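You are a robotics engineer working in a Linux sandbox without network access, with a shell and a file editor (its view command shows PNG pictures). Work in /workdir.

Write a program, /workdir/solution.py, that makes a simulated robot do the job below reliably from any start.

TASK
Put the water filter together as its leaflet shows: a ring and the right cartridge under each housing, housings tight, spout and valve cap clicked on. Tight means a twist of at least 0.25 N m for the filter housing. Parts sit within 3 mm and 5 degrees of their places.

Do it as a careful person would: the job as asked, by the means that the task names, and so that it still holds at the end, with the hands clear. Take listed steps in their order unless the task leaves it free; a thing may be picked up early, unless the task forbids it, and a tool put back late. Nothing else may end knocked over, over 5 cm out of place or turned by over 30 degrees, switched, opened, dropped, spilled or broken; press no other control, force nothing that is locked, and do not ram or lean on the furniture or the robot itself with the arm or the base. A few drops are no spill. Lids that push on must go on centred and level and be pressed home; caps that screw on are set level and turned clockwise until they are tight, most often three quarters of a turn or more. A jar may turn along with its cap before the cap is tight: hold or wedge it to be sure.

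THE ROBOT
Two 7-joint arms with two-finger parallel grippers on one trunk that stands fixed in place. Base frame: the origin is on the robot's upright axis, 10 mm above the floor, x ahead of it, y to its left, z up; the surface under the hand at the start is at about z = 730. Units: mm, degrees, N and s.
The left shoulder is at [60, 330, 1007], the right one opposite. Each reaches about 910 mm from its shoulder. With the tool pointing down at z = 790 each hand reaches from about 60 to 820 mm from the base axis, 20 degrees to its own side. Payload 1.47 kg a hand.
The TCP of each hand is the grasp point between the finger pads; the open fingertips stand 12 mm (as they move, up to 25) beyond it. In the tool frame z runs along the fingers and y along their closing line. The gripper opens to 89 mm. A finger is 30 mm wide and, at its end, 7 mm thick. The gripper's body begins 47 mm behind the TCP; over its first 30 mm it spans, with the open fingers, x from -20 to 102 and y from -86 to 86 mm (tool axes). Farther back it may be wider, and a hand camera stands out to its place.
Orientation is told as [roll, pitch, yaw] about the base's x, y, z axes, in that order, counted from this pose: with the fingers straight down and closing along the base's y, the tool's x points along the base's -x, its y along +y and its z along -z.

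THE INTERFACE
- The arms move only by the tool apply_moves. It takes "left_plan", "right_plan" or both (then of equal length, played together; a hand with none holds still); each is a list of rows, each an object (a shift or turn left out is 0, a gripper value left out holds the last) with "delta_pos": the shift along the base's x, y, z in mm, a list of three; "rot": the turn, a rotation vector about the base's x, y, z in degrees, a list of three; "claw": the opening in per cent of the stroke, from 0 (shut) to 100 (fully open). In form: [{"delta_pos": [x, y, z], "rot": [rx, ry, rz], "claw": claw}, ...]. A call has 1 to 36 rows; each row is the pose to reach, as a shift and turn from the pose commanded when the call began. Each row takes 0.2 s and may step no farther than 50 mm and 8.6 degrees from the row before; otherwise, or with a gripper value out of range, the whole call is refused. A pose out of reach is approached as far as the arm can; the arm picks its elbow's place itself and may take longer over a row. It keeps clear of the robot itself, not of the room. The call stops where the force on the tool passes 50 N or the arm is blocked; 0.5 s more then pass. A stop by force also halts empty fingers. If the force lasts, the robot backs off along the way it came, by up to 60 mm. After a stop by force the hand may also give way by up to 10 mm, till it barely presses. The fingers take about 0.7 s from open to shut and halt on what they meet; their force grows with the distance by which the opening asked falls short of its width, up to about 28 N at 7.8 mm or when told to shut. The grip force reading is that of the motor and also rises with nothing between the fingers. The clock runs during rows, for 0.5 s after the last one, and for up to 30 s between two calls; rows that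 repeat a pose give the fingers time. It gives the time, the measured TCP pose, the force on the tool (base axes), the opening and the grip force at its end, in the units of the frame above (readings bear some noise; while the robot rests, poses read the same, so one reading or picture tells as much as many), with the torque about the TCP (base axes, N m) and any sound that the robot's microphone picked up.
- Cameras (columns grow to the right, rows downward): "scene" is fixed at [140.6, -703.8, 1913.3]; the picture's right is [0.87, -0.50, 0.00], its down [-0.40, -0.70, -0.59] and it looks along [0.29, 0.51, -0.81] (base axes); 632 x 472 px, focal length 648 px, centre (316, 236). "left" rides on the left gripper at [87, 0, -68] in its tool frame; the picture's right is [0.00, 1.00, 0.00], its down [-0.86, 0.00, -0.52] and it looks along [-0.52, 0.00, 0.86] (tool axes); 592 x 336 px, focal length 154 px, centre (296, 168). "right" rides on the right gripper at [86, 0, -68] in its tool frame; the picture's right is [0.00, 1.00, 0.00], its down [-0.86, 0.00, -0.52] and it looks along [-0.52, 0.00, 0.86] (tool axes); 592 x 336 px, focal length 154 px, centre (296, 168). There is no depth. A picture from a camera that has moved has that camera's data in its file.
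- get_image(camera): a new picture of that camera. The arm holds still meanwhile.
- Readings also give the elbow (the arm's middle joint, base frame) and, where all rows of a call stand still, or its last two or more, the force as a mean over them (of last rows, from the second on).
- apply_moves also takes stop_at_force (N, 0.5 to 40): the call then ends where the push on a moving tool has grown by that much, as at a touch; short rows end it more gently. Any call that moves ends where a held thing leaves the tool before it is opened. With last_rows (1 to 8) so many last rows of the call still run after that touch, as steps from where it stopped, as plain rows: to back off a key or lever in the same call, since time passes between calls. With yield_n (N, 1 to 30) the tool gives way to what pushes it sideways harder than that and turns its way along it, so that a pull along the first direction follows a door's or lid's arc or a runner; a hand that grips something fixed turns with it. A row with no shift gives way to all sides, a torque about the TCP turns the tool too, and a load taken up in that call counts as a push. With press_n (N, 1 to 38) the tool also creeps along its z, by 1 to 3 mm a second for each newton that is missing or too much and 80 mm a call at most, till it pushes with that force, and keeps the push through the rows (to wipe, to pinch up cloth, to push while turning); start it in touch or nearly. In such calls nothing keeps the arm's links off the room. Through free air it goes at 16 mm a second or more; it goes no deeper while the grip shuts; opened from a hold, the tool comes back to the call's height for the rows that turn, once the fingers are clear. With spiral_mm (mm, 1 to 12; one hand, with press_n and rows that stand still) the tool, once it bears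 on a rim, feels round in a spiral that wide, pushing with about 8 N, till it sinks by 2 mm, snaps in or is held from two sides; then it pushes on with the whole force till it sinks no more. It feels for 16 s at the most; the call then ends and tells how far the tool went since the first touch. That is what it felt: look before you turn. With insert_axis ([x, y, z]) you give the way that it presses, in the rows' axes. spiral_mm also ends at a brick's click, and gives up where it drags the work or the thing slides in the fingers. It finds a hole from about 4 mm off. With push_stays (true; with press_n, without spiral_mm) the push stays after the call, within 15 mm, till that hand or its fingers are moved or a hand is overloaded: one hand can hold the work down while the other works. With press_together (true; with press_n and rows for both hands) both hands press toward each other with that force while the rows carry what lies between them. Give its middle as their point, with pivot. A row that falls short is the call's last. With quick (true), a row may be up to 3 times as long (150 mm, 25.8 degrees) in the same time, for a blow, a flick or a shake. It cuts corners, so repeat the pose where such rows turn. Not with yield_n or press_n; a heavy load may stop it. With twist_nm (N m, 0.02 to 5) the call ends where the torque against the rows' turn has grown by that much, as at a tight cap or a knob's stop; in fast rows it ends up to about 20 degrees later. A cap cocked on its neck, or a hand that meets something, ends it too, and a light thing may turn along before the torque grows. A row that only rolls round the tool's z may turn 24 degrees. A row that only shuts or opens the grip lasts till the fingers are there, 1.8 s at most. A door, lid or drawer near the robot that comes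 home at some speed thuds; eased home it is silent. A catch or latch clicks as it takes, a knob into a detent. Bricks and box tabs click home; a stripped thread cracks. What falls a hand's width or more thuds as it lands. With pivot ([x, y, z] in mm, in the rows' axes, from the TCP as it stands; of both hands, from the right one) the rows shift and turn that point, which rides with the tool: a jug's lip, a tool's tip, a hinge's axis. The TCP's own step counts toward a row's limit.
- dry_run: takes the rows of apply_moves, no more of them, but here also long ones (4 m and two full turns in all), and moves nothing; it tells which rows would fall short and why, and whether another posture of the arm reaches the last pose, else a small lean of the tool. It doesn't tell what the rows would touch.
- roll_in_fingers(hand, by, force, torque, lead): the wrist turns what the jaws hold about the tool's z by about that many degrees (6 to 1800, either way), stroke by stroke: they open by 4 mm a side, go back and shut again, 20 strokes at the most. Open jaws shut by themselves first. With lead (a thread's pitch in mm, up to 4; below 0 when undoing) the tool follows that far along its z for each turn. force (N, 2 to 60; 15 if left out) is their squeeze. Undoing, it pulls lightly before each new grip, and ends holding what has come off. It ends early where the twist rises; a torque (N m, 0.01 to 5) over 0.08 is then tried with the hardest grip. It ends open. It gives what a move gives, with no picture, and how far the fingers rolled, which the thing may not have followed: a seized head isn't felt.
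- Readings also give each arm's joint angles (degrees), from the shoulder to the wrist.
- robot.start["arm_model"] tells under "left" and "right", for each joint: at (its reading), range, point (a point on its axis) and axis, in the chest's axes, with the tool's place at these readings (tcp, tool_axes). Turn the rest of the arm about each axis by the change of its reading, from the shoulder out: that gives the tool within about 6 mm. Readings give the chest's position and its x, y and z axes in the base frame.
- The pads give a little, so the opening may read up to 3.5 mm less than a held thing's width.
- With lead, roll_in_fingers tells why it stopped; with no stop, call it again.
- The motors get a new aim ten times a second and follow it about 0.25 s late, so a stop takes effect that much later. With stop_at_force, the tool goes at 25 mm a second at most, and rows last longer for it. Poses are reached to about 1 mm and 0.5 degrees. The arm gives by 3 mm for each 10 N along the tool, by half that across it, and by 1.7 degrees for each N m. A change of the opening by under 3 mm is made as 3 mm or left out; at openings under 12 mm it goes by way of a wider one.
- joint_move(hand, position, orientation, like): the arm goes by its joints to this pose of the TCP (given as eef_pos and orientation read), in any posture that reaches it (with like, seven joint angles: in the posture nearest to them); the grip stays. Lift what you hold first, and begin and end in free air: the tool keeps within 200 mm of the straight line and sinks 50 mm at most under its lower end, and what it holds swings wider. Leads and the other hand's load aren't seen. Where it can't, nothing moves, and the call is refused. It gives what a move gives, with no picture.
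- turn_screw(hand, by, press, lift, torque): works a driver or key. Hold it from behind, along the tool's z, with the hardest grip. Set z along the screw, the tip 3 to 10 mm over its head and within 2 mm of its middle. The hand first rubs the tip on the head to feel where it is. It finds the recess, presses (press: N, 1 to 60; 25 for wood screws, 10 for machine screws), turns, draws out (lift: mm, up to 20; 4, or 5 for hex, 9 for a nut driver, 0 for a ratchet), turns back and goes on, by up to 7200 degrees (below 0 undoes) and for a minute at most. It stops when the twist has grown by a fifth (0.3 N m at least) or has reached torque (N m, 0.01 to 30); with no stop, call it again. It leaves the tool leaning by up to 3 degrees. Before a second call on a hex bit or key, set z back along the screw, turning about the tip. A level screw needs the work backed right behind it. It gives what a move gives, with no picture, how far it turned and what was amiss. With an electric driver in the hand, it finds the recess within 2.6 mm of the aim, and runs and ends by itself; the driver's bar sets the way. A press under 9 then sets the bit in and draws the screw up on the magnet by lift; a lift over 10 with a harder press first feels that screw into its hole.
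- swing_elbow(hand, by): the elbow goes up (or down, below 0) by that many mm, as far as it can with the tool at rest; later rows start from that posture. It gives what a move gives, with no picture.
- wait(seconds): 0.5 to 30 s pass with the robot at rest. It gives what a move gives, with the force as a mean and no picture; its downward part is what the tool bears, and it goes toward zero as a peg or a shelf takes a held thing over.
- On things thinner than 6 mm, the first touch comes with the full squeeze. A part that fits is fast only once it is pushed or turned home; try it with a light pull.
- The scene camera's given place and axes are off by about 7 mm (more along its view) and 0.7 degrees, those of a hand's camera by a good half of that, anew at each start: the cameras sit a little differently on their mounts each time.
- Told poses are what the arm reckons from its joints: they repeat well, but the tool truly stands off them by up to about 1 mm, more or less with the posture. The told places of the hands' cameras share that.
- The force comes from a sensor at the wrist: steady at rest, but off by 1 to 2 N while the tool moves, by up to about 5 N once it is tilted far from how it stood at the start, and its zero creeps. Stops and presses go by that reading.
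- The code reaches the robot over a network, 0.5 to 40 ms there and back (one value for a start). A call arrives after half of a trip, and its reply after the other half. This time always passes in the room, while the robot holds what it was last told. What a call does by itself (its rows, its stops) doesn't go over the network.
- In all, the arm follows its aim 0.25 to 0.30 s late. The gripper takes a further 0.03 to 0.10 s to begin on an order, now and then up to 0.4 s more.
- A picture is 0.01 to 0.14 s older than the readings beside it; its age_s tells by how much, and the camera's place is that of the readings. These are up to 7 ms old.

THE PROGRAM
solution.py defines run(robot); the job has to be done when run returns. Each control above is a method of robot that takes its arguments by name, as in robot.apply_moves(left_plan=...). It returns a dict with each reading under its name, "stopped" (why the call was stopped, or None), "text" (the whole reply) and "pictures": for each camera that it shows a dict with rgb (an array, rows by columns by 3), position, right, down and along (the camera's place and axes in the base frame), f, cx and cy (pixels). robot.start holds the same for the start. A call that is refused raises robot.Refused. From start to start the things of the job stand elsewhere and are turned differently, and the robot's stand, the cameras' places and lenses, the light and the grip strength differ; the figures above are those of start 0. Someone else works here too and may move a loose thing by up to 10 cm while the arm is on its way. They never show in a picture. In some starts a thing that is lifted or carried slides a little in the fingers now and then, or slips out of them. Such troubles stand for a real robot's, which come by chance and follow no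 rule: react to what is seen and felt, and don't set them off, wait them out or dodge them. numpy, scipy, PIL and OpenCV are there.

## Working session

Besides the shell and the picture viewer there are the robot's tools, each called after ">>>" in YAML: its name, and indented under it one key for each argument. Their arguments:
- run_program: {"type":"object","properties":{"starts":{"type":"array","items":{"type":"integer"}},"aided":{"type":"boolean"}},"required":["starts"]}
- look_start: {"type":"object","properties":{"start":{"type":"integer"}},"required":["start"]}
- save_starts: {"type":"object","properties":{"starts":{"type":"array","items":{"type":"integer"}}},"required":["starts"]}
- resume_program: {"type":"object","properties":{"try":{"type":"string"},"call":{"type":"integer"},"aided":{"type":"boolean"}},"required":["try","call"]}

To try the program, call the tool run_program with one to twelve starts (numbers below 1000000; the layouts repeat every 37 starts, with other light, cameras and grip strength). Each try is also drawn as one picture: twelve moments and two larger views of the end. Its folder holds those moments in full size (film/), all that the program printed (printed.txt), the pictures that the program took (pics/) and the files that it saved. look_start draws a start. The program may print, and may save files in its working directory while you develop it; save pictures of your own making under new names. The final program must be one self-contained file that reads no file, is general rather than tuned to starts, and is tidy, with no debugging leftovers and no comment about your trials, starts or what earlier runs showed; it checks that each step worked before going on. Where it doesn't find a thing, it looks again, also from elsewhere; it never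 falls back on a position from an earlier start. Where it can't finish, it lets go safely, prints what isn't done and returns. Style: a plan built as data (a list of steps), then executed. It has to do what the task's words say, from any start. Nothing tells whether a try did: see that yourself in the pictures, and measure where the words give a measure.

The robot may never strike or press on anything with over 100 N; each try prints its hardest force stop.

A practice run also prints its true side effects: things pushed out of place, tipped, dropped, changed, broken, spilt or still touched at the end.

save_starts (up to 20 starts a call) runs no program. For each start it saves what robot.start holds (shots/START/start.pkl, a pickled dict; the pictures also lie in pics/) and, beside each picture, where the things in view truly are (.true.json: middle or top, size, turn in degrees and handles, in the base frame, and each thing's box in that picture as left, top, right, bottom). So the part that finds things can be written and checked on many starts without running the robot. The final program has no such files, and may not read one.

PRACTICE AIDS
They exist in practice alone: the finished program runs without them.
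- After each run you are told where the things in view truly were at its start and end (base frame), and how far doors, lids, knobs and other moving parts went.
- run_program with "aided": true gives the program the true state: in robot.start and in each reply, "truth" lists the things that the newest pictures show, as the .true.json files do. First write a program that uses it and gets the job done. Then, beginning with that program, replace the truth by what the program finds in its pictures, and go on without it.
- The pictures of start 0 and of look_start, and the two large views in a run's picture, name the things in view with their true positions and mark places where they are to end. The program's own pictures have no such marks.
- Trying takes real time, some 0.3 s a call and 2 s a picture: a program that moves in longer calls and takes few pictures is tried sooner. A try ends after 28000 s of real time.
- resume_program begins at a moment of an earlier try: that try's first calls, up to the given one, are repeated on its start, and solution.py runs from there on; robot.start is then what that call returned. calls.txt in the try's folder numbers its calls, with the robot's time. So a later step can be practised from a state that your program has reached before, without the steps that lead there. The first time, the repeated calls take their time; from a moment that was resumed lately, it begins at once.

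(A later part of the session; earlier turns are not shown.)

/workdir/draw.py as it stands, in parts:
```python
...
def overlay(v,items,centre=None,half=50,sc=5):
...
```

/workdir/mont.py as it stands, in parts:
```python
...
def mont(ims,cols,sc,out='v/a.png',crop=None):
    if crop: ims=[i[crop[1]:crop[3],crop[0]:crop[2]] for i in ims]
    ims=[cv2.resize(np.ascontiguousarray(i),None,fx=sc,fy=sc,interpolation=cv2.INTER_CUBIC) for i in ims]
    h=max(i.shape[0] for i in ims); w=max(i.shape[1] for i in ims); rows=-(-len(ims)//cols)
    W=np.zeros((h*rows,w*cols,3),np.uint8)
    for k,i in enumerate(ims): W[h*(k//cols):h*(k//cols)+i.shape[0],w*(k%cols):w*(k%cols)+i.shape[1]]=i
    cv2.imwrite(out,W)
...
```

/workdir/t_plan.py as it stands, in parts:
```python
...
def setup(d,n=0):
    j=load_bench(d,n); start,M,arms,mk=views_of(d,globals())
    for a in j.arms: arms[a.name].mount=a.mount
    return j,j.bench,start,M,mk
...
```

```bash
cd /workdir && cat src/70_job.py
```

```text
# ---------------------------------------------------------------- the job

# Heights over the bench of a part's foot: over its seat, where it meets it, where it comes to rest, and when fastened.
Depths = namedtuple("Depths", "hover entry rest home")
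DEPTHS = {RING: Depths(70, 50, 50, 32), HOUSING: Depths(156, 124, 43.5, 36), CAP: Depths(68, 46, 36.5, 35.5),
          SPOUT: Depths(88, 50, 35, 33), **dict.fromkeys((COTTON, CARBON, CERAMIC), Depths(88, 56, 32, 32))}

Step = namedtuple("Step", "title kind place finish")
PLAN = [
    Step("ring on collar 1", RING, COLLARS[0], "centre"),
    Step("ring on collar 2", RING, COLLARS[1], "centre"),
    Step("ring on collar 3", RING, COLLARS[2], "centre"),
    Step("cotton cartridge on spigot 1", COTTON, COLLARS[0], None),
    Step("carbon cartridge on spigot 2", CARBON, COLLARS[1], None),
    Step("ceramic cartridge on spigot 3", CERAMIC, COLLARS[2], None),
    Step("housing 1 screwed tight", HOUSING, COLLARS[0], "screw"),
    Step("housing 2 screwed tight", HOUSING, COLLARS[1], "screw"),
    Step("housing 3 screwed tight", HOUSING, COLLARS[2], "screw"),
    Step("valve cap clicked on", CAP, VALVE, "click"),
    Step("spout clicked on", SPOUT, SOCKET, "click"),
]
ATTEMPTS = 14
LOOKOUTS = (0, 60, -40, 30, -80)    # how far ahead the hands stand for one look at the whole bench after another
TIGHT = 0.42


class Job:
    def __init__(self, robot):
        self.link, self.bench = Link(robot), Bench()
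        self.arms = [Arm(self.link, "left"), Arm(self.link, "right")]
        self.arm = None                 # the arm that is away from its parking place
        self.part = self.held = None    # the part in its fingers, and that part's frame in the tool's
        self.placed = {}                # step: the part that is on its seat
        self.strays = {}                # kind: the part of it that was lost last

    # ---- getting about

    def begin(self):
        for arm in self.arms:
            pose = arm.pose
            arm.move(Pose(np.array([min(pose.at[0], 450), pose.at[1], 1080]), pose.turn, pose.lean))
            arm.untangle()
            arm.parked, self.arm = True, None

    def use(self, arm):
        if self.arm is not arm:
            self.park()
        self.arm, arm.parked = arm, False

    def park(self):
        if self.arm:
            self.travel(self.arm.park_pose(), FULL_GAP)
            self.arm.untangle()
            self.arm.parked, self.arm = True, None

    def travel(self, goal, gap=None):
        arm, path = self.arm, [self.arm.pose.at_height(max(self.arm.pose.at[2], goal.at[2]))]
        if self.bench.clutter is not None:
            load = self.part and (self.part.kind, self.held)
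            path = path_to(self.bench, arm, goal, max(gap or 0, arm.gap), self.part, load)
        arm.move(*path, goal, gap=gap)

    # ---- looking

    def overview(self, ahead):
        """Views of the whole bench from high up."""
        views = []
        for arm in sorted(self.arms, key=lambda arm: arm is not self.arm):
            self.use(arm)
            for pose in (Pose(np.array([470 + ahead, 130 * arm.side, 1040]), -10 * arm.side, LOOK_DOWN),
                         Pose(np.array([520 + ahead, 400 * arm.side, 1040]), 0, LOOK_DOWN), arm.park_pose()):
                self.travel(pose, FULL_GAP)
                views.append(arm.picture())
        return views

    def survey(self, ahead):
        """Find the base and the boards, calibrate both cameras on them, and find the parts."""
        bench, close = self.bench, []
        self.begin()
        views = self.overview(ahead)
        bench.find_slabs(views)
        for arm in reversed(self.arms):
            self.use(arm)
            away = bench.base.out(BASE.middle) - arm.shoulder
            at = arm.shoulder + toward(bearing(away)) * min(np.hypot(*away[:2]) - 40, 540)
            for turn, lean in ((-90, 0), (-30, -15), (30, 15), (90, 0)):
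                self.travel(arm.eased(Pose(at, bearing(away) + turn, lean).at_height(bench.top + 205)))
                close.append(arm.picture())
        (bench.base, *bench.boards), error = calibrate(
            self.arms, views + close, [(BASE, bench.base)] + [(BOARD, board) for board in bench.boards])
        if error > 0.6:
            raise Trouble("the pictures do not agree on the base and the boards")
        bench.top = bench.base.at[2]
        bench.orient_slabs(views + close)
        bench.take_stock(views)
        self.strays[SPOUT] = Part(SPOUT, bench.boards[0].carrying(Frame.upright((*HOLDER, BOARD.height))), [])

    def look_again(self, ahead, kind):
        """Find everything anew; a part of that kind which is still missing is sought where it was lost."""
        bench, views = self.bench, self.overview(ahead)
        bench.follow_slabs(views)
        bench.take_stock(views)
        if bench.lacks(kind) and kind in self.strays:
            bench.parts.append(self.strays[kind])
            self.find_again(self.strays[kind])

    def look_at(self, point, turn):
        """A view of a point from close above, with the camera on that side if the arm allows."""
        arm, site, options = self.arm, Site(self.bench, point), []
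        inward = toward(bearing(arm.shoulder - point))
        for off, lean, back, rise in product(range(-90, 91, 30), (0, 20), (0, 50, 100, 180), (85, 130, 190)):
            pose = Pose(point + rise * UP + back * inward, turn + off, lean)
            if arm.slack(pose) > 8:
                options.append((abs(off) + lean + back + rise, pose))
        for _, pose in sorted(options, key=lambda option: option[0]):
            if site.passes(pose, FULL_GAP, None):
                self.travel(pose, FULL_GAP)
                return arm.picture()
        raise Lost("there is no place to look from")

    def look_round(self, point):
        heading = bearing(point - self.arm.shoulder)
        first = 50 if wrap(self.arm.pose.turn - heading) > 0 else -50
        return [self.look_at(point, heading + turn) for turn in (first, -first)]

    def forget(self, part):
        self.bench.parts.remove(part)
        self.strays[part.kind] = part

    def find_again(self, part):
        """Look for a part round where it was last known; it is forgotten if it is not there."""
        bench, kind = self.bench, part.kind
        views = self.look_round(np.array([*part.middle[:2], bench.top + 55]))
        bench.follow_boards(views)
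        spots = bench.spots[flat_distance(bench.spots, part.middle) < 150]
        frame = next(bench.sightings(kind, views, spots, 3, part), None)
        if frame is None:
            self.forget(part)
            raise Trouble(f"the {kind.name} is not where it was")
        part.frame, part.views = frame, views

    def still_there(self, part, view):
        """Whether a close view shows a part where it is believed to be; if so it sharpens that belief."""
        kind = part.kind
        shift, least = (0.5, kind.least_score / 2) if kind is SPOUT else (4, kind.least_score)
        self.bench.follow_boards([view])
        frame, score = climb(kind, [part.frame], [view], [shift, shift, 0, 0, 0, shift])
        if score < least or flat_distance(frame.out(kind.middle), part.middle) > 5:
            return False
        part.frame = self.bench.settle(kind, part.frame, part.views + [view, view])
        return True

    # ---- carrying

    def in_fingers(self, kind):
        return 1.5 < self.arm.gap < 12 if kind is RING else abs(self.arm.gap - kind.width) < 5

    def check_grip(self):
        if not self.in_fingers(self.part.kind):
            raise Trouble(f"the {self.part.kind.name} has slipped out")

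    def pick(self, part, carry):
        arm, kind, before = carry.arm, part.kind, part.frame
        out = way_out(kind, before, carry.pick)
        self.use(arm)
        self.travel(carry.pick.shifted(out), kind.opening + 25 * kind.thin)
        if not self.still_there(part, arm.picture()):
            self.find_again(part)
            raise Trouble(f"the {kind.name} has moved")
        hold = before.into(carry.pick.at)
        if kind is not SPOUT:
            hold = UP * np.clip(hold[2], 0, kind.height)
        grip = carry.pick.shifted(part.frame.out(hold) - before.out(hold))
        arm.move(grip.shifted(out - 14 * unit(out)), gap=kind.opening)
        mishap = None
        if arm.feel_to(grip, 3.0 if kind is RING else 4.0, 1.5 if kind is RING else 5.0):
            mishap = arm.pose.at[2] > grip.at[2] + 3.5 and "met something over"
            arm.jog(0.5 * UP)
        if not mishap:
            arm.set_gap(0)
            mishap = not self.in_fingers(kind) and "missed"
        if mishap:
            arm.set_gap(kind.opening)
            arm.move(grip.shifted(out))
            self.find_again(part)
            raise Trouble(f"the fingers {mishap} the {kind.name}")
        self.part, self.held = part, between_pads(kind, part.frame.seen_from(arm.frame), arm.gap)
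        stuck = arm.feel_to(arm.pose.shifted(28 * UP), 7.0)
        self.check_grip()
        if stuck:
            arm.relax()
            self.release()
            raise Lost(f"the {kind.name} is stuck")

    def sight_load(self):
        """Take a picture, and find in it how the held part now sits in the fingers."""
        self.check_grip()
        part, view = self.part, self.arm.picture()
        part.frame = view.tool.carrying(self.held)
        if part.kind is not SPOUT:
            part.frame = sight_in_hand(part.kind, part.frame, view)
            self.held = part.frame.seen_from(view.tool)
        return view

    def release(self, frame=None):
        """Let go of the held part, which then has that frame, and draw the hand back."""
        arm, part = self.arm, self.part
        part.frame, part.views = frame or arm.frame.carrying(self.held), []
        self.part = self.held = None
        arm.set_gap(14 if part.kind is RING else arm.gap + 9)
        arm.move(arm.pose.shifted(way_out(part.kind, part.frame, arm.pose)), step=15.0)

    def set_down(self, place, goal):
        """Put the held part on the bench and see how it has come to rest."""
        part = self.part
        self.travel(place.shifted(40 * UP))
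        self.sight_load()
        level = holding(self.held, goal, place.turn)
        if Site(self.bench, goal.at, part).ease(self.arm, level, part.kind.width + 8) is not None:
            place = level
        self.arm.move(place.shifted(30 * UP))
        self.arm.feel_to(place.shifted(-12 * UP), 3.0, 2.5)
        self.release()
        self.find_again(part)

    # ---- seating

    def seat(self, step, height):
        return self.bench.base.carrying(Frame.upright((*step.place, height)))

    def over_seat(self, step, turn, height):
        return holding(self.held, self.seat(step, height), turn)

    def foot_height(self):
        return self.arm.frame.out(self.held.at)[2] - self.bench.top

    def sink(self, step):
        """Feel straight down, giving way to the side; tells whether the held part gets to its seat."""
        arm, rest = self.arm, DEPTHS[step.kind].rest
        while True:
            left = self.foot_height() - rest
            arm.feel_to(arm.pose.shifted(-(left + 2) * UP), 4.0, 5.0 if left > 30 else 3.0)
            met = self.foot_height()
            for _ in range(4):
                self.check_grip()
                if self.foot_height() < rest + 3 or arm.bear_down(8):
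                    break
            arm.relax()
            if not rest + 3 < self.foot_height() < met - 2:
                return self.foot_height() <= rest + 3

    def lower(self, step, turn, shift):
        """Bring the held part from close over its seat down onto it; tells whether it gets there."""
        entry = DEPTHS[step.kind].entry
        for height in (entry + 9, entry + 5):
            if self.arm.feel_to(self.over_seat(step, turn, height).shifted(shift), 4.0):
                break
        if step.kind is not RING:
            return self.sink(step)
        self.arm.feel_to(self.over_seat(step, turn, entry - 5), 3.0, 1.5)
        return self.foot_height() < entry + 4

    def gauge(self, step, turn):
        """Find how far the held part has slid in the fingers, by standing it on the rim of its seat."""
        arm, depths, aside = self.arm, DEPTHS[step.kind], 11 * toward(turn + 90)
        clear = min(self.foot_height() - depths.rest + 5, 48) + depths.entry
        arm.jog((clear - self.foot_height()) * UP)
        arm.move(self.over_seat(step, turn, clear).shifted(aside))
        if arm.feel_to(self.over_seat(step, turn, depths.entry - 6).shifted(aside), 3.0, 3.0):
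            slide = self.foot_height() - depths.entry
            if abs(slide) > 2:
                self.held = arm.frame.carrying(self.held).shifted(-slide * UP).seen_from(arm.frame)
        arm.jog((depths.entry + 12 - self.foot_height()) * UP)

    def insert(self, step, turn):
        """Lower the held part onto its seat, feeling for the way in where it meets a rim."""
        arm, kind, hover = self.arm, step.kind, DEPTHS[step.kind].hover
        for shift in np.outer((0, 5, -5), toward(turn)):
            self.travel(self.over_seat(step, turn, hover))
            self.bench.follow_base([self.sight_load()])
            if self.lower(step, turn, shift):
                return
            if kind is RING:
                continue
            if kind is not CAP:
                self.gauge(step, turn)
                if self.lower(step, turn, shift):
                    return
            arm.play([{}] * 2, press_n=8, spiral_mm=6, insert_axis=[0, 0, -1])
            arm.relax()
            if self.sink(step):
                return
        raise Lost(f"the {kind.name} does not go onto its seat")

    def mark(self, step, part, seated):
        part.seated = seated
        if seated:
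            part.frame, self.placed[step] = self.seat(step, DEPTHS[step.kind].home), part
        else:
            del self.placed[step]

    def bring(self, step):
        """Carry a part one stage toward its seat; one that lies on the seat already comes first."""
        bench, kind, depths = self.bench, step.kind, DEPTHS[step.kind]
        goal, options = self.seat(step, depths.rest), []
        parts = [part for part in bench.loose(kind) if flat_distance(part.middle, goal.at) < 58] or bench.loose(kind)
        for part in sorted(parts, key=lambda part: part.frame.tilt):
            if kind is RING and flat_distance(part.middle, goal.at) < 19:
                return self.mark(step, part, True)
            if part.frame.tilt < 45 or not options:
                carry = next_carry(bench, self.arms, part, goal, depths.hover - depths.rest)
                options += [(carry, part)] if carry else []
        if not options:
            raise Lost(f"no {kind.name} can be taken")
        carry, part = max(options, key=lambda option: option[0].ease)
        self.pick(part, carry)
        if flat_distance(carry.goal.at, goal.at) > 1:
            return self.set_down(carry.place, carry.goal)
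        self.link.heard = ""
        self.insert(step, facing(self.held, carry.goal) if kind is SPOUT else carry.place.turn)
        if carry.goal is not goal:
            return self.release(Frame(self.seat(step, depths.rest).at, carry.goal.axes))
        if step.finish == "click":
            self.push_home(5 if kind is CAP else 40)
        self.mark(step, part, True)
        return self.release(part.frame)

    # ---- finishing a seated part

    def approach(self, part, poses, gap):
        """Bring a hand over the easiest of some poses at a seated part; gives that pose."""
        site = Site(self.bench, part.middle, part)
        marks = [(site.ease(arm, pose, gap, 30 * UP), arm, pose) for arm in self.arms for pose in poses]
        marks = [mark for mark in marks if mark[0] is not None]
        if not marks:
            raise Trouble(f"neither hand reaches the {part.kind.name}")
        _, arm, pose = max(marks, key=lambda mark: mark[0])
        self.use(arm)
        self.travel(arm.eased(pose.shifted(way_out(part.kind, part.frame, pose) + 10 * UP)), max(gap, 40))
        before = part.frame.at
        self.bench.follow_base([arm.picture()])
        return pose.shifted(part.frame.at - before)

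    def centre(self, step, part):
        """See that a ring has dropped round its collar, and push it across if it has caught on the rim."""
        for tries_left in range(3, -1, -1):
            part.views = self.look_round(part.frame.at)
            views = list(part.views)
            self.bench.follow_base(views)
            home = part.frame
            seeds = [home.nudged([*aside[:2], up, *np.cross(UP, unit(aside)) * slant])
                     for aside in grid(np.arange(-18, 19, 6), np.arange(-18, 19, 6), 0).reshape(-1, 3)
                     for up, slant in ((0, 0), (9, 18), (15, 0))]
            frame, score = climb(RING, seeds, views, [3] * 3 + [6] * 3)
            frame, _ = refine(RING.shapes, frame, views, frame, [5] * 3 + [15] * 3)
            off = flat_distance(frame.at, home.at)
            if score > 0.25 and off < 4 and frame.at[2] < home.at[2] + 4.5 and frame.tilt < 9:
                return
            if score < 0.25 or off > 21 or not tries_left:
                break
            self.push_ring(part, bearing(frame.at - home.at), off)
        self.mark(step, part, False)
        self.find_again(part)
        raise Trouble("the ring has not dropped round its collar")

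    def push_ring(self, part, side, off):
        at = part.frame.at + (RING.radius + 7) * toward(side)
        pose = self.approach(part, [Pose(at + (tip_depth(lean, 0) + 1) * UP, side + turn, lean)
                                    for turn in (90, -90) for lean in (0, 25)], 0)
        start = pose.shifted((off + 5) * toward(side))
        self.arm.move(start.shifted(25 * UP), gap=0)
        if self.arm.feel_to(start, 3.0, 2.5):
            self.arm.jog(0.7 * UP)
        self.arm.feel_to(pose.at_height(self.arm.pose.at[2]), 4.0, 2.5)
        self.arm.jog(30 * UP + 3 * toward(side))

    def touch_top(self, part):
        """Set the shut fingers on a seated part; gives how far it stands over its final height."""
        turns, crown = ((-20, 0, 20, 160, 180, 200), 34) if part.kind is SPOUT else (range(0, 360, 15), 0)
        poses = [Pose(np.zeros(3), part.frame.yaw + turn, lean) for turn in turns for lean in range(0, 49, 12)]
        top = part.frame.out([crown, 0, part.kind.height])
        poses = [p.shifted(top + 3 * UP - p.frame.out([-13.0 * (p.lean > 0), 0, tip_length(0)])) for p in poses]
        pose = self.approach(part, poses, 0)
        self.arm.move(pose.shifted(16 * UP), gap=0)
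        self.arm.feel_to(pose.shifted(-8 * UP), 4.0, 2.0)
        return self.arm.pose.at[2] - pose.at[2] + 3

    def push_home(self, travel, give=1.0):
        """Push straight down, a little at a time, till the click is heard."""
        arm, start = self.arm, self.arm.pose
        for _ in range(40):
            if "snap" in self.link.heard or start.at[2] - arm.pose.at[2] > travel or arm.bear_down(41, give):
                break
        arm.relax()

    def roll(self, part, by):
        """Turn a seated housing; tells how far the fingers rolled and whether it came tight."""
        at = part.frame.out(88 * UP)
        pose = self.approach(part, [Pose(at, turn, 0.0) for turn in range(0, 360, 15)], HOUSING.opening)
        arm = self.arm
        arm.move(pose.shifted(45 * UP), gap=HOUSING.opening)
        if arm.feel_to(pose, 5.0):
            raise Trouble("the fingers met the housing's top")
        reply = self.link.call("roll_in_fingers", hand=arm.name, by=by, force=40,
                               torque=TIGHT if by > 0 else 2 * TIGHT, lead=3 if by > 0 else -3)
        if arm.gap < HOUSING.width + 5:
            arm.set_gap(HOUSING.opening)
        arm.move(arm.pose.at_height(at[2] + 55), step=15.0)
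        return reply["fingers rolled"], "rose to the torque" in reply["text"]

    def screw(self, step, part):
        """Screw a housing tight; one that comes tight early and still stands high is undone again."""
        rolled, tight = self.roll(part, 1080)
        if not tight:
            raise Trouble("the housing is not tight yet")
        if rolled < 540 and self.touch_top(part) > 3:
            self.arm.jog(20 * UP)
            self.roll(part, -rolled - 180)
            raise Trouble("the housing had caught askew")
        self.arm.jog(10 * UP)

    def click(self, step, part):
        """See that a part has clicked; one that has not is pressed on with the fingertips."""
        if "snap" not in self.link.heard:
            self.touch_top(part)
            self.push_home(7, give=0.0)
            self.arm.jog(30 * UP)
        if "snap" not in self.link.heard:
            self.mark(step, part, False)
            raise Trouble(f"the {part.kind.name} has not clicked")

    # ---- running the plan

    def recover(self):
        """Get the hand up and put down whatever it still holds."""
        arm, part = self.arm, self.part
        if part and not self.in_fingers(part.kind):
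            part.frame = Frame.upright([*arm.frame.out(self.held.at)[:2], self.bench.top])
            self.forget(part)
            self.part = self.held = None
        if arm:
            arm.jog(40 * (UP if self.part else -arm.frame.axis))
            arm.idle = arm.read("force")
        if self.part:
            self.put_aside()

    def put_aside(self):
        bench, arm, part = self.bench, self.arm, self.part
        goals = (Frame.upright(spot) for spot in bench.clearings_near(arm.pose.at, part))
        for goal in spout_beds(bench, part, arm.pose.at) if part.kind is SPOUT else goals:
            place = best_place(Site(bench, goal.at, part), arm, part.kind, self.held, goal, 40)
            if place and place[0] > 4:
                return self.set_down(place[1], goal)
        arm.feel_to(arm.pose.at_height(bench.top), 3.0)
        return self.release()

    def do(self, step):
        """Work at a step till it is done; tells whether it is."""
        bench, upset, lookouts = self.bench, None, list(LOOKOUTS)
        for _ in range(ATTEMPTS):
            try:
                if upset:
                    self.recover()
                if bench.clutter is None:
                    if not lookouts:
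                        return False
                    self.survey(lookouts.pop(0))
                elif lookouts and (isinstance(upset, Lost) or bench.lacks(step.kind)):
                    self.look_again(lookouts.pop(0), step.kind)
                upset = None
                if step not in self.placed:
                    self.bring(step)
                if step in self.placed:
                    if step.finish:
                        getattr(self, step.finish)(step, self.placed[step])
                    return True
            except Trouble as trouble:
                print(f"{step.title}: {trouble}")
                upset = trouble
        self.recover()
        return False


def run(robot):
    job, steps = Job(robot), list(PLAN)
    try:
        while steps and job.do(steps[0]):
            print("done:", steps.pop(0).title)
        job.park()
    except Trouble as trouble:
        print("stopped:", trouble)
    if steps:
        print("not done:", "; ".join(step.title for step in steps))
```

```bash
cd /workdir && for s in 2 7 10 3; do echo == $s; grep -n "^## " runs/013_start$s/log.txt | cut -c1-170 | head -60; done | head -220
```

```text
== 2
1:## > survey None
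6:## > overview 
39:## > take_stock 
40:## < take_stock [('cera', [415.0, 142.0, 790.0], 0), ('carb', [686.0, 74.0, 798.0], 0), ('cott', [606.0, 115.0, 798.0], 0), ('hous', [508.0, 190.0, 800.0], 0), ('hous'
41:## > pick valve cap [ 364.7 -491.8  754. ] ease 13.1 right lean 0/0 roll -2/54 goal [674.9 -98.9 781. ]
46:## > still_there 
47:## < still_there (True, '0.99', 'ERR [ 0.  -0.4 -0. ] tilt 0.0/0')
52:## < pick (array([-0.1,  0. , 27.8]), array([ -0.1,  -0. , -57.3]))
53:## > insert 
54:## DROP valve cap 14
57:## PRINT valve cap clicked on: dropped on purpose
58:## > recover 
60:## > overview 
75:## > take_stock 
76:## < take_stock [('cera', [415.0, 142.0, 790.0], 0), ('carb', [685.0, 74.0, 798.0], 0), ('cott', [606.0, 115.0, 798.0], 0), ('hous', [508.0, 190.0, 800.0], 0), ('hous'
77:## > pick valve cap [ 643.3 -238.4  754. ] ease 14.4 right lean 0/0 roll 6/-6 goal [674.6 -98.9 781. ]
82:## > still_there 
83:## < still_there (True, '0.97', 'ERR [-0.6 -0.5 -0. ] tilt 0.0/180')
88:## < pick (array([-0. ,  0. , 27.8]), array([ -0.1,   0. , -57.3]))
89:## > insert 
91:## > sight_load None
93:## < sight_load (array([-0. , -0. , 27.8]), array([ -0.1,   0. , -57.3]), '', 'ERR [-0.5 -0.1  0.1] tilt 0.1/180')
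94:## > follow_base 
95:## < follow_base (array([ 544.9, -143.4,  772.5]), '29.8', 'share 0.50', [([546.0, -143.0, 773.0], 30.0)])
98:## > sink 
104:## < sink (np.False_, 'foot 46.0')
108:## > sink 
115:## < sink (np.False_, 'foot 46.7')
117:## > sight_load None
119:## < sight_load (array([-0. , -0. , 27.8]), array([ -0.1,   0. , -57.3]), '', 'ERR [-1.  -0.3 -0. ] tilt 0.4/179')
120:## > follow_base 
121:## < follow_base (array([ 544.8, -143.5,  772.5]), '29.8', 'share 0.54', [([546.0, -143.0, 773.0], 30.0)])
124:## > sink 
131:## < sink (np.False_, 'foot 46.9')
136:## > sink 
143:## < sink (np.False_, 'foot 46.1')
145:## > sight_load None
147:## < sight_load (array([-0. , -0. , 27.8]), array([ -0.1,   0. , -57.3]), '', 'ERR [-0.5 -0.8 -0.8] tilt 0.2/180')
148:## > follow_base 
149:## < follow_base (array([ 544.4, -143.6,  772.5]), '29.7', 'share 0.52', [([546.0, -143.0, 773.0], 30.0)])
152:## > sink 
158:## < sink (np.False_, 'foot 46.1')
162:## > sink 
168:## < sink (np.False_, 'foot 45.9')
169:## PRINT valve cap clicked on: the valve cap does not go onto its seat
170:## > recover 
172:## > put_aside 
173:## > set_down 
175:## > sight_load None
177:## < sight_load (array([-0. , -0. , 27.8]), array([ -0.1,   0. , -57.3]), '', 'ERR [-0.8 -1.1 -0.8] tilt 0.0/180')
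182:## > find_again 
187:## < find_again (array([ 720.4, -169.8,  754. ]), '0.93', 'ERR [-0.6 -0.8 -0. ] tilt 0.0/180')
188:## > overview 
203:## > take_stock 
204:## < take_stock [('cera', [415.0, 141.0, 790.0], 0), ('carb', [685.0, 74.0, 798.0], 0), ('cott', [606.0, 115.0, 798.0], 0), ('hous', [508.0, 190.0, 800.0], 0), ('hous
205:## > pick valve cap [ 722.2 -170.4  754. ] ease 13.6 right lean 0/0 roll -59/-6 goal [674.9 -99.  781. ]
210:## > still_there 
211:## < still_there (True, '0.87', 'ERR [ 0.1 -0.9 -0. ] tilt 0.0/180')
216:## < pick (array([ 0.4,  0. , 28.3]), array([  0.1,   0. , -57.3]))
217:## > insert 
== 7
1:## > survey None
6:## > overview 
39:## > take_stock 
40:## < take_stock [('cera', [409.0, 169.0, 787.0], 0), ('carb', [682.0, 131.0, 795.0], 0), ('cott', [576.0, 145.0, 795.0], 0), ('hous', [507.0, 228.0, 797.0], 0), ('hous
41:## > pick valve cap [ 430.7 -493.7  758.5] ease 12.7 right lean 0/-0 roll 24/7 goal [ 610.1 -254.   777.5]
46:## > still_there 
47:## < still_there (True, '1.00', 'ERR [ 0.3 -0.6 -0.5] tilt 0.0/0')
52:## < pick (array([ 0.4,  0. , 28.3]), array([ -0. ,  -0. , -57.3]))
53:## > insert 
54:## DROP valve cap 10
57:## PRINT valve cap clicked on: dropped on purpose
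58:## > recover 
60:## > overview 
75:## > take_stock 
76:## < take_stock [('cera', [409.0, 169.0, 787.0], 0), ('carb', [682.0, 131.0, 795.0], 0), ('cott', [576.0, 146.0, 795.0], 0), ('hous', [507.0, 227.0, 797.0], 0), ('hous
77:## > pick valve cap [ 572.  -300.4  750.5] ease 14.3 right lean 0/0 roll 42/7 goal [ 610.2 -254.2  777.5]
82:## > still_there 
83:## < still_there (True, '0.91', 'ERR [-0.9 -0.5 -0.5] tilt 0.0/180')
88:## < pick (array([-0.1,  0. , 28.2]), array([  0.1,   0. , -57.3]))
89:## > insert 
91:## > sight_load None
93:## < sight_load (array([-0.1, -0. , 28.2]), array([  0.1,   0. , -57.3]), '', 'ERR [-1.  -0.1 -0.8] tilt 0.4/179')
94:## > follow_base 
95:## < follow_base (array([ 514.9, -155.3,  769. ]), '-35.0', 'share 0.76', [([515.0, -155.0, 770.0], -35.0)])
98:## > sink 
104:## < sink (np.False_, 'foot 46.2')
109:## > sink 
115:## < sink (np.False_, 'foot 46.0')
117:## > sight_load None
119:## < sight_load (array([-0.1, -0. , 28.2]), array([  0.1,   0. , -57.3]), '', 'ERR [-0.7 -0.5 -0.7] tilt 0.0/180')
120:## > follow_base 
121:## < follow_base (array([ 515.1, -155.2,  769. ]), '-35.0', 'share 0.76', [([515.0, -155.0, 770.0], -35.0)])
124:## > sink 
130:## < sink (np.False_, 'foot 45.6')
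135:## > sink 
141:## < sink (np.False_, 'foot 45.7')
143:## > sight_load None
145:## < sight_load (array([-0.1, -0. , 28.2]), array([  0.1,   0. , -57.3]), '', 'ERR [-0.9  0.2 -1.5] tilt 0.2/177')
146:## > follow_base 
147:## < follow_base (array([ 514.9, -155. ,  769. ]), '-35.0', 'share 0.74', [([515.0, -155.0, 770.0], -35.0)])
150:## > sink 
156:## < sink (np.False_, 'foot 45.8')
161:## > sink 
167:## < sink (np.False_, 'foot 45.5')
168:## PRINT valve cap clicked on: the valve cap does not go onto its seat
169:## > recover 
171:## > put_aside 
172:## > set_down 
174:## > sight_load None
176:## < sight_load (array([-0.1, -0. , 28.2]), array([  0.1,   0. , -57.3]), '', 'ERR [-0.7  1.5 -1.7] tilt 0.2/179')
181:## > find_again 
186:## < find_again (array([ 680.7, -330.6,  750.5]), '0.93', 'ERR [-0.3  0.4 -0.5] tilt 0.0/180')
187:## > overview 
202:## > take_stock 
203:## < take_stock [('cera', [409.0, 169.0, 787.0], 0), ('carb', [682.0, 131.0, 795.0], 0), ('cott', [576.0, 145.0, 795.0], 0), ('hous', [507.0, 228.0, 797.0], 0), ('hou
204:## > pick valve cap [ 682.7 -331.7  750.5] ease 13.7 right lean 0/0 roll -45/7 goal [ 610.5 -254.2  777.5]
209:## > still_there 
210:## < still_there (True, '0.84', 'ERR [-0.1  0.5 -0.5] tilt 0.0/180')
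215:## < pick (array([ 0. ,  0. , 27.6]), array([  0.4,   0. , -57.3]))
216:## > insert 
== 10
1:## > survey None
6:## > overview 
39:## > take_stock 
40:## < take_stock [('cera', [574.0, 113.0, 786.0], 0), ('carb', [747.0, 105.0, 786.0], 0), ('cott', [653.0, 122.0, 786.0], 0), ('hous', [726.0, 208.0, 788.0], 0), ('hous
41:## > pick valve cap [ 501.  -450.1  741.8] ease 12.7 right lean 10/10 roll 109/-29 goal [712.4 -33.  768.8]
46:## > still_there 
47:## < still_there (True, '0.99', 'ERR [-0.2 -0.6 -0.2] tilt 0.0/0')
52:## < pick (array([-5.7,  0. , 27.8]), array([ 10.2,   0. , -56.4]))
53:## > insert 
54:## DROP valve cap 2
57:## PRINT valve cap clicked on: dropped on purpose
58:## > recover 
60:## > overview 
75:## > take_stock 
76:## < take_stock [('cera', [573.0, 113.0, 786.0], 0), ('carb', [747.0, 106.0, 786.0], 0), ('cott', [653.0, 122.0, 786.0], 0), ('hous', [726.0, 208.0, 788.0], 0), ('hous
77:## > pick valve cap [ 503.1 -451.7  741.8] ease 13.2 right lean 10/10 roll 109/24 goal [712.3 -32.8 768.8]
82:## > still_there 
83:## < still_there (True, '0.99', 'ERR [ 0.2 -1.5 -0.2] tilt 0.0/180')
88:## < pick (array([-4.2,  0. , 27.7]), array([  9.7,   0. , -56.5]))
89:## > insert 
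91:## > sight_load None
93:## < sight_load (array([-4.2,  0. , 27.7]), array([  9.7,   0. , -56.5]), '', 'ERR [-1.  -1.2  0.1] tilt 0.1/180')
94:## > follow_base 
95:## < follow_base (array([ 623. , -137.7,  760.3]), '60.5', 'share 0.94', [([623.0, -137.0, 760.0], 60.0)])
98:## > sink 
104:## < sink (np.False_, 'foot 45.7')
109:## > sink 
117:## < sink (np.False_, 'foot 45.9')
119:## > sight_load None
121:## < sight_load (array([-4.2,  0. , 27.7]), array([  9.7,   0. , -56.5]), '', 'ERR [-0.8 -0.8 -0.4] tilt 0.1/180')
122:## > follow_base 
123:## < follow_base (array([ 623. , -137.6,  760.3]), '60.4', 'share 0.94', [([623.0, -137.0, 760.0], 60.0)])
126:## > sink 
133:## < sink (np.False_, 'foot 45.7')
139:## > sink 
146:## < sink (np.False_, 'foot 45.8')
148:## > sight_load None
150:## < sight_load (array([-4.2,  0. , 27.7]), array([  9.7,   0. , -56.5]), '', 'ERR [-1.  -1.2 -0.4] tilt 0.0/179')
151:## > follow_base 
152:## < follow_base (array([ 623. , -137.5,  760.3]), '60.4', 'share 0.97', [([623.0, -137.0, 760.0], 60.0)])
155:## > sink 
162:## < sink (np.False_, 'foot 45.9')
167:## > sink 
173:## < sink (np.False_, 'foot 45.7')
174:## PRINT valve cap clicked on: the valve cap does not go onto its seat
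175:## > recover 
177:## > put_aside 
178:## > set_down 
180:## > sight_load None
182:## < sight_load (array([-4.2,  0. , 27.7]), array([  9.7,   0. , -56.5]), '', 'ERR [-0.8 -1.1 -0.7] tilt 0.1/180')
187:## > find_again 
192:## < find_again (array([ 760.8, -129.1,  741.8]), '1.00', 'ERR [-0.2 -0.1 -0.2] tilt 0.0/180')
193:## > overview 
208:## > take_stock 
209:## < take_stock [('cera', [574.0, 112.0, 786.0], 0), ('carb', [747.0, 105.0, 786.0], 0), ('cott', [653.0, 122.0, 786.0], 0), ('hous', [546.0, 200.0, 788.0], 0), ('hou
210:## > pick valve cap [ 763.2 -129.9  741.8] ease 11.8 right lean 20/20 roll 44/-56 goal [712.4 -33.2 768.8]
215:## > still_there 
216:## < still_there (True, '0.98', 'ERR [ 0.2 -0.4 -0.2] tilt 0.0/180')
221:## < pick (array([-9.8,  0. , 27.7]), array([ 19.8,   0. , -53.8]))
222:## > insert 
== 3
1:## > survey None
6:## > overview 
39:## > take_stock 
40:## < take_stock [('cera', [451.0, 210.0, 786.0], 0), ('carb', [580.0, 184.0, 786.0], 0), ('cott', [512.0, 187.0, 786.0], 0), ('hous', [609.0, 262.0, 788.0], 0), ('hous
41:## > pick valve cap [ 292.2 -452.4  741.2] ease 13.0 right lean -15/-15 roll 16/-69 goal [ 457.8 -186.6  768.2]
46:## > still_there 
47:## < still_there (True, '0.98', 'ERR [ 0.8 -1.4 -0.8] tilt 0.0/0')
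52:## < pick (array([ 7.4,  0. , 29.6]), array([-15. ,  -0. , -55.3]))
53:## > insert 
54:## DROP valve cap 7
57:## PRINT valve cap clicked on: dropped on purpose
58:## > recover 
60:## > overview 
75:## > take_stock 
76:## < take_stock [('cera', [451.0, 210.0, 786.0], 0), ('carb', [579.0, 184.0, 786.0], 0), ('cott', [512.0, 187.0, 786.0], 0), ('hous', [609.0, 262.0, 788.0], 0), ('hous
77:## PRINT valve cap clicked on: no valve cap can be taken
78:## > recover 
80:## > overview 
95:## > take_stock 
96:## < take_stock [('cera', [452.0, 210.0, 786.0], 0), ('carb', [580.0, 184.0, 786.0], 0), ('cott', [512.0, 186.0, 786.0], 0), ('hous', [609.0, 262.0, 788.0], 0), ('hous
97:## PRINT valve cap clicked on: no valve cap can be taken
98:## > recover 
100:## > overview 
115:## > take_stock 
116:## < take_stock [('cera', [451.0, 210.0, 786.0], 0), ('carb', [579.0, 184.0, 786.0], 0), ('cott', [512.0, 186.0, 786.0], 0), ('hous', [609.0, 262.0, 788.0], 0), ('hou
117:## PRINT valve cap clicked on: no valve cap can be taken
118:## > recover 
120:## > overview 
135:## > take_stock 
136:## < take_stock [('cera', [452.0, 210.0, 786.0], 0), ('carb', [580.0, 184.0, 786.0], 0), ('cott', [513.0, 186.0, 786.0], 0), ('hous', [608.0, 262.0, 788.0], 0), ('hou
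137:## PRINT valve cap clicked on: no valve cap can be taken
138:## > recover 
140:## PRINT valve cap clicked on: no valve cap can be taken
141:## > recover 
143:## PRINT valve cap clicked on: no valve cap can be taken
144:## > recover 
```

```bash
cd /workdir && cat t_plan.py draw.py mont.py lib.py | head -150; cat t_hand.py; ls runs/013_start2 runs/013_start2/pics | head -30
```

```text
from lib import *; from data import *
import time,sys
exec(open('dev/wrap.py').read().split('\n')[0]); KIND={v:k for k,v in NAMES.items()}
def load_bench(d,n=0):
    B=pickle.load(open(sorted(glob.glob(f'runs/{d}/bench*.pkl'),key=lambda f:int(f.split('bench')[1][:-4]))[n],'rb')); start,_=pickle.load(open(f'runs/{d}/meta.pkl','rb'))
    j=Job(FakeRobot(start)); b=j.bench
    b.top,b.base,b.boards,b.spots,b.clutter,b.clearings=B['top'],Frame(*B['base']),[Frame(*x) for x in B['boards']],B['spots'],B['clutter'],B['clearings']
    for n,f,s in B['parts']: b.parts.append(Part(KIND[n],Frame(*f),[])); b.parts[-1].seated=s
    for a in j.arms: a.mount=B['mounts'][a.name]
    return j
def simulate(j):
    b=j.bench; out=[]
    for step in PLAN:
        dp=DEPTHS[step.kind]; goal=j.seat(step,dp.rest)
        for k in range(4):
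            options=[]
            for part in sorted(b.loose(step.kind),key=lambda p:p.frame.tilt):
                if part.frame.tilt<45 or not options:
                    c=next_carry(b,j.arms,part,goal,dp.hover-dp.rest); options+=[(c,part)] if c else []
            if not options: out.append(step.kind.name[:3]+' FAIL'); break
            c,part=max(options,key=lambda o:o[0].ease)
            out.append('%s %s%.0f%s %.0f'%(step.kind.name[:3],c.arm.name[0].upper(),c.pick.lean,'' if c.goal is goal else '>%.0f%s'%(c.place.lean,'rest' if c.goal.tilt<1 else 'LIE'),c.ease)+(' psi%.0f h%.0f'%(wrap(part.frame.yaw-c.pick.turn),part.frame.into(c.pick.at)[2]) if step.kind is SPOUT else ''))
            part.frame=c.goal
            if c.goal is goal: part.frame=j.seat(step,dp.home); part.seated=True; break
    return out
if __name__=='__main__':
    for d in sys.argv[1:]:
        d=d.split('/')[-1]; t=time.time(); j=load_bench(d); o=simulate(j); print(d[4:],len(j.bench.parts),'%.0fs'%(time.time()-t),'|'.join(o),flush=True)
def setup(d,n=0):
    j=load_bench(d,n); start,M,arms,mk=views_of(d,globals())
    for a in j.arms: arms[a.name].mount=a.mount
    return j,j.bench,start,M,mk
def true_base(T,top=None):
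    t=[t for t in T if 'base' in t['name']][0]; f=Frame.upright(t['centre'],t['yaw']); return Frame(f.out([-34,0,-28]),f.axes)
import cv2,numpy as np
def overlay(v,items,centre=None,half=50,sc=5):
    im=cv2.resize(np.clip(v.rgb,0,255).astype(np.uint8)[...,::-1],None,fx=sc,fy=sc,interpolation=cv2.INTER_CUBIC)
    for shapes,f in items:
        for sh in shapes:
            p,n,c=(a[0] for a in sh.outline(f.into(v.camera().at)[None]))
            for q in v.project(f.out(p[c])): cv2.circle(im,tuple(int(x) for x in np.clip((q+.5)*sc,-1e4,1e4)),1,(0,255,255),-1)
    if centre is None: return im
    u,w=((v.project(centre)+.5)*sc).astype(int); h=half*sc
    im=cv2.copyMakeBorder(im,h,h,h,h,0); u=np.clip(u,0,im.shape[1]-2*h); w=np.clip(w,0,im.shape[0]-2*h)
    return im[w:w+2*h,u:u+2*h]
import sys,pickle,cv2,numpy as np
def load(f):
    return pickle.load(open(f,'rb'))['rgb'][...,::-1] if f.endswith('pkl') else cv2.imread(f)
def mont(ims,cols,sc,out='v/a.png',crop=None):
    if crop: ims=[i[crop[1]:crop[3],crop[0]:crop[2]] for i in ims]
    ims=[cv2.resize(np.ascontiguousarray(i),None,fx=sc,fy=sc,interpolation=cv2.INTER_CUBIC) for i in ims]
    h=max(i.shape[0] for i in ims); w=max(i.shape[1] for i in ims); rows=-(-len(ims)//cols)
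    W=np.zeros((h*rows,w*cols,3),np.uint8)
    for k,i in enumerate(ims): W[h*(k//cols):h*(k//cols)+i.shape[0],w*(k%cols):w*(k%cols)+i.shape[1]]=i
    cv2.imwrite(out,W)
if __name__=='__main__':
    a=sys.argv[1:]; crop=None
    if a[2].count(',')==3: crop=list(map(int,a.pop(2).split(',')))
    mont([load(f) for f in a[2:]],int(a[0]),float(a[1]),crop=crop)
import glob
exec(''.join(open(f).read() for f in sorted(glob.glob('/workdir/src/*.py'))))
np.set_printoptions(precision=2,suppress=True,linewidth=170)
from t_plan import *; from draw import *; from mont import mont
def edge_score(kind,ats,axes,view,margin):
    total=count=0.
    for shape in kind.features:
        eyes=np.einsum("ni,nij->nj",view.camera().at-ats,axes); points,normals,counts=shape.outline(eyes)
        apart=margin+1.3*np.linalg.norm(eyes[:,None]-points,axis=-1,keepdims=True)/view.focal
        px=[view.project((points+k*apart*normals)@axes.transpose(0,2,1)+ats[:,None]) for k in (-2.5,-1,1,2.5)]
        L=np.array([np.log(view.sample('rgb',p)+12) for p in px]); a,e,c=ramp(np.linalg.norm(np.diff(L,axis=0),axis=-1),.05,.35)
        w=counts*view.sample('open',px[1])*view.sample('open',px[2])
        col=view.sample(shape.colour,px[1])-0.7*view.sample(shape.colour,px[2])
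        d=np.linalg.norm(px[1]-np.roll(px[1],1,1),axis=-1); d=np.minimum(d,np.roll(d,-1,1))
        total+=(w*d*(0.6*(e-0.5*np.maximum(a,c))+0.4*col-0.15)).sum(1)*shape.weight
    return total/200
import lib
def hyp(kind,view,held):
    believed=view.tool.carrying(held); closing=view.tool.axes[:,1]; across=unit(np.cross(closing,believed.axis))
    grip=Frame(view.tool.at,np.column_stack([across,closing,np.cross(across,closing)]))
    local=believed.seen_from(grip)
    seeds=[grip.carrying(Frame(-slide*UP,rotation([0,t,0]))).carrying(local) for slide in np.arange(0,0.55*kind.height,4) for t in range(-60,61,6)]
    old=lib.agreement; lib.agreement=lambda k,a,x,v,m:edge_score(k,a,x,v[0],m*.6)
    f,s=climb(kind,seeds,[view],[3,0.3,3,0,4,0],grip)
    f0,s0=climb(kind,[believed],[view],[.25,.25,.25,0,.2,0],grip)
    lib.agreement=old
    return believed,f,s,f0,s0,grip
for d in sys.argv[1:]:
    j,b,start,M,mk=setup(d.split('/')[-1]); o=[]
    for m in M:
        if 'held' in m and 'ring' not in m['held'][0] and 'spout' not in m['held'][0]:
            v=mk(m); k=KIND[m['held'][0]]; B,f,s,f0,s0,g=hyp(k,v,Frame(*m['held'][1]))
            t=min((t for t in m['truth'] if t['name']==m['held'][0]),key=lambda t:np.linalg.norm(t['centre']-B.out(k.middle)))
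            e=[np.linalg.norm(t['centre']-x.out(k.middle)) for x in (B,f)]
            o.append('%s %.2f%+.2f %.0f>%.0f%s'%(k.name[:3],s0,s-s0,*e,'*' if e[0]>4 else ''))
    print(d[-7:],' | '.join(o))
runs/013_start2:
bench149.pkl
bench235.pkl
bench323.pkl
bench36.pkl
bench61.pkl
calls.txt
film
film.png
log.txt
meta.pkl
pics
printed.txt
solution.py

runs/013_start2/pics:
000_left.json
000_left.png
000_right.json
000_right.png
000_scene.json
000_scene.png
008_left.json
008_left.png
010_left.json
010_left.png
012_left.json
012_left.png
017_right.json
017_right.png
```

```bash
cd /workdir && cat > t_cap.py <<'E'
import sys; sys.argv=sys.argv[:1]
from t_plan import *; from draw import *; from mont import mont
ims=[]
for d in ('013_start2','013_start7','013_start10'):
    j,b,start,M,mk=setup(d); seen={}
    for m in M:
        T=[t for t in (m['truth'] or []) if t['name']=='valve cap']
        if not T or m['tag'] not in('pick','find_again','sight_load'): continue
        v=mk(m); t=min(T,key=lambda t:np.linalg.norm(t['centre']-v.tool.at))
        key=(m['tag'],t['tilt']>90)
        seen[key]=seen.get(key,0)+1
        if seen[key]>(2 if m['tag']=='find_again' else 1): continue
        im=overlay(v,[],np.array(t['centre']),32,4).copy(); cv2.putText(im,'%s %d'%(m['tag'],t['tilt']),(3,14),0,.5,(0,255,255)); ims.append(im)
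mont(ims,6,1)
E
python t_cap.py
```

```text
(no output)
```

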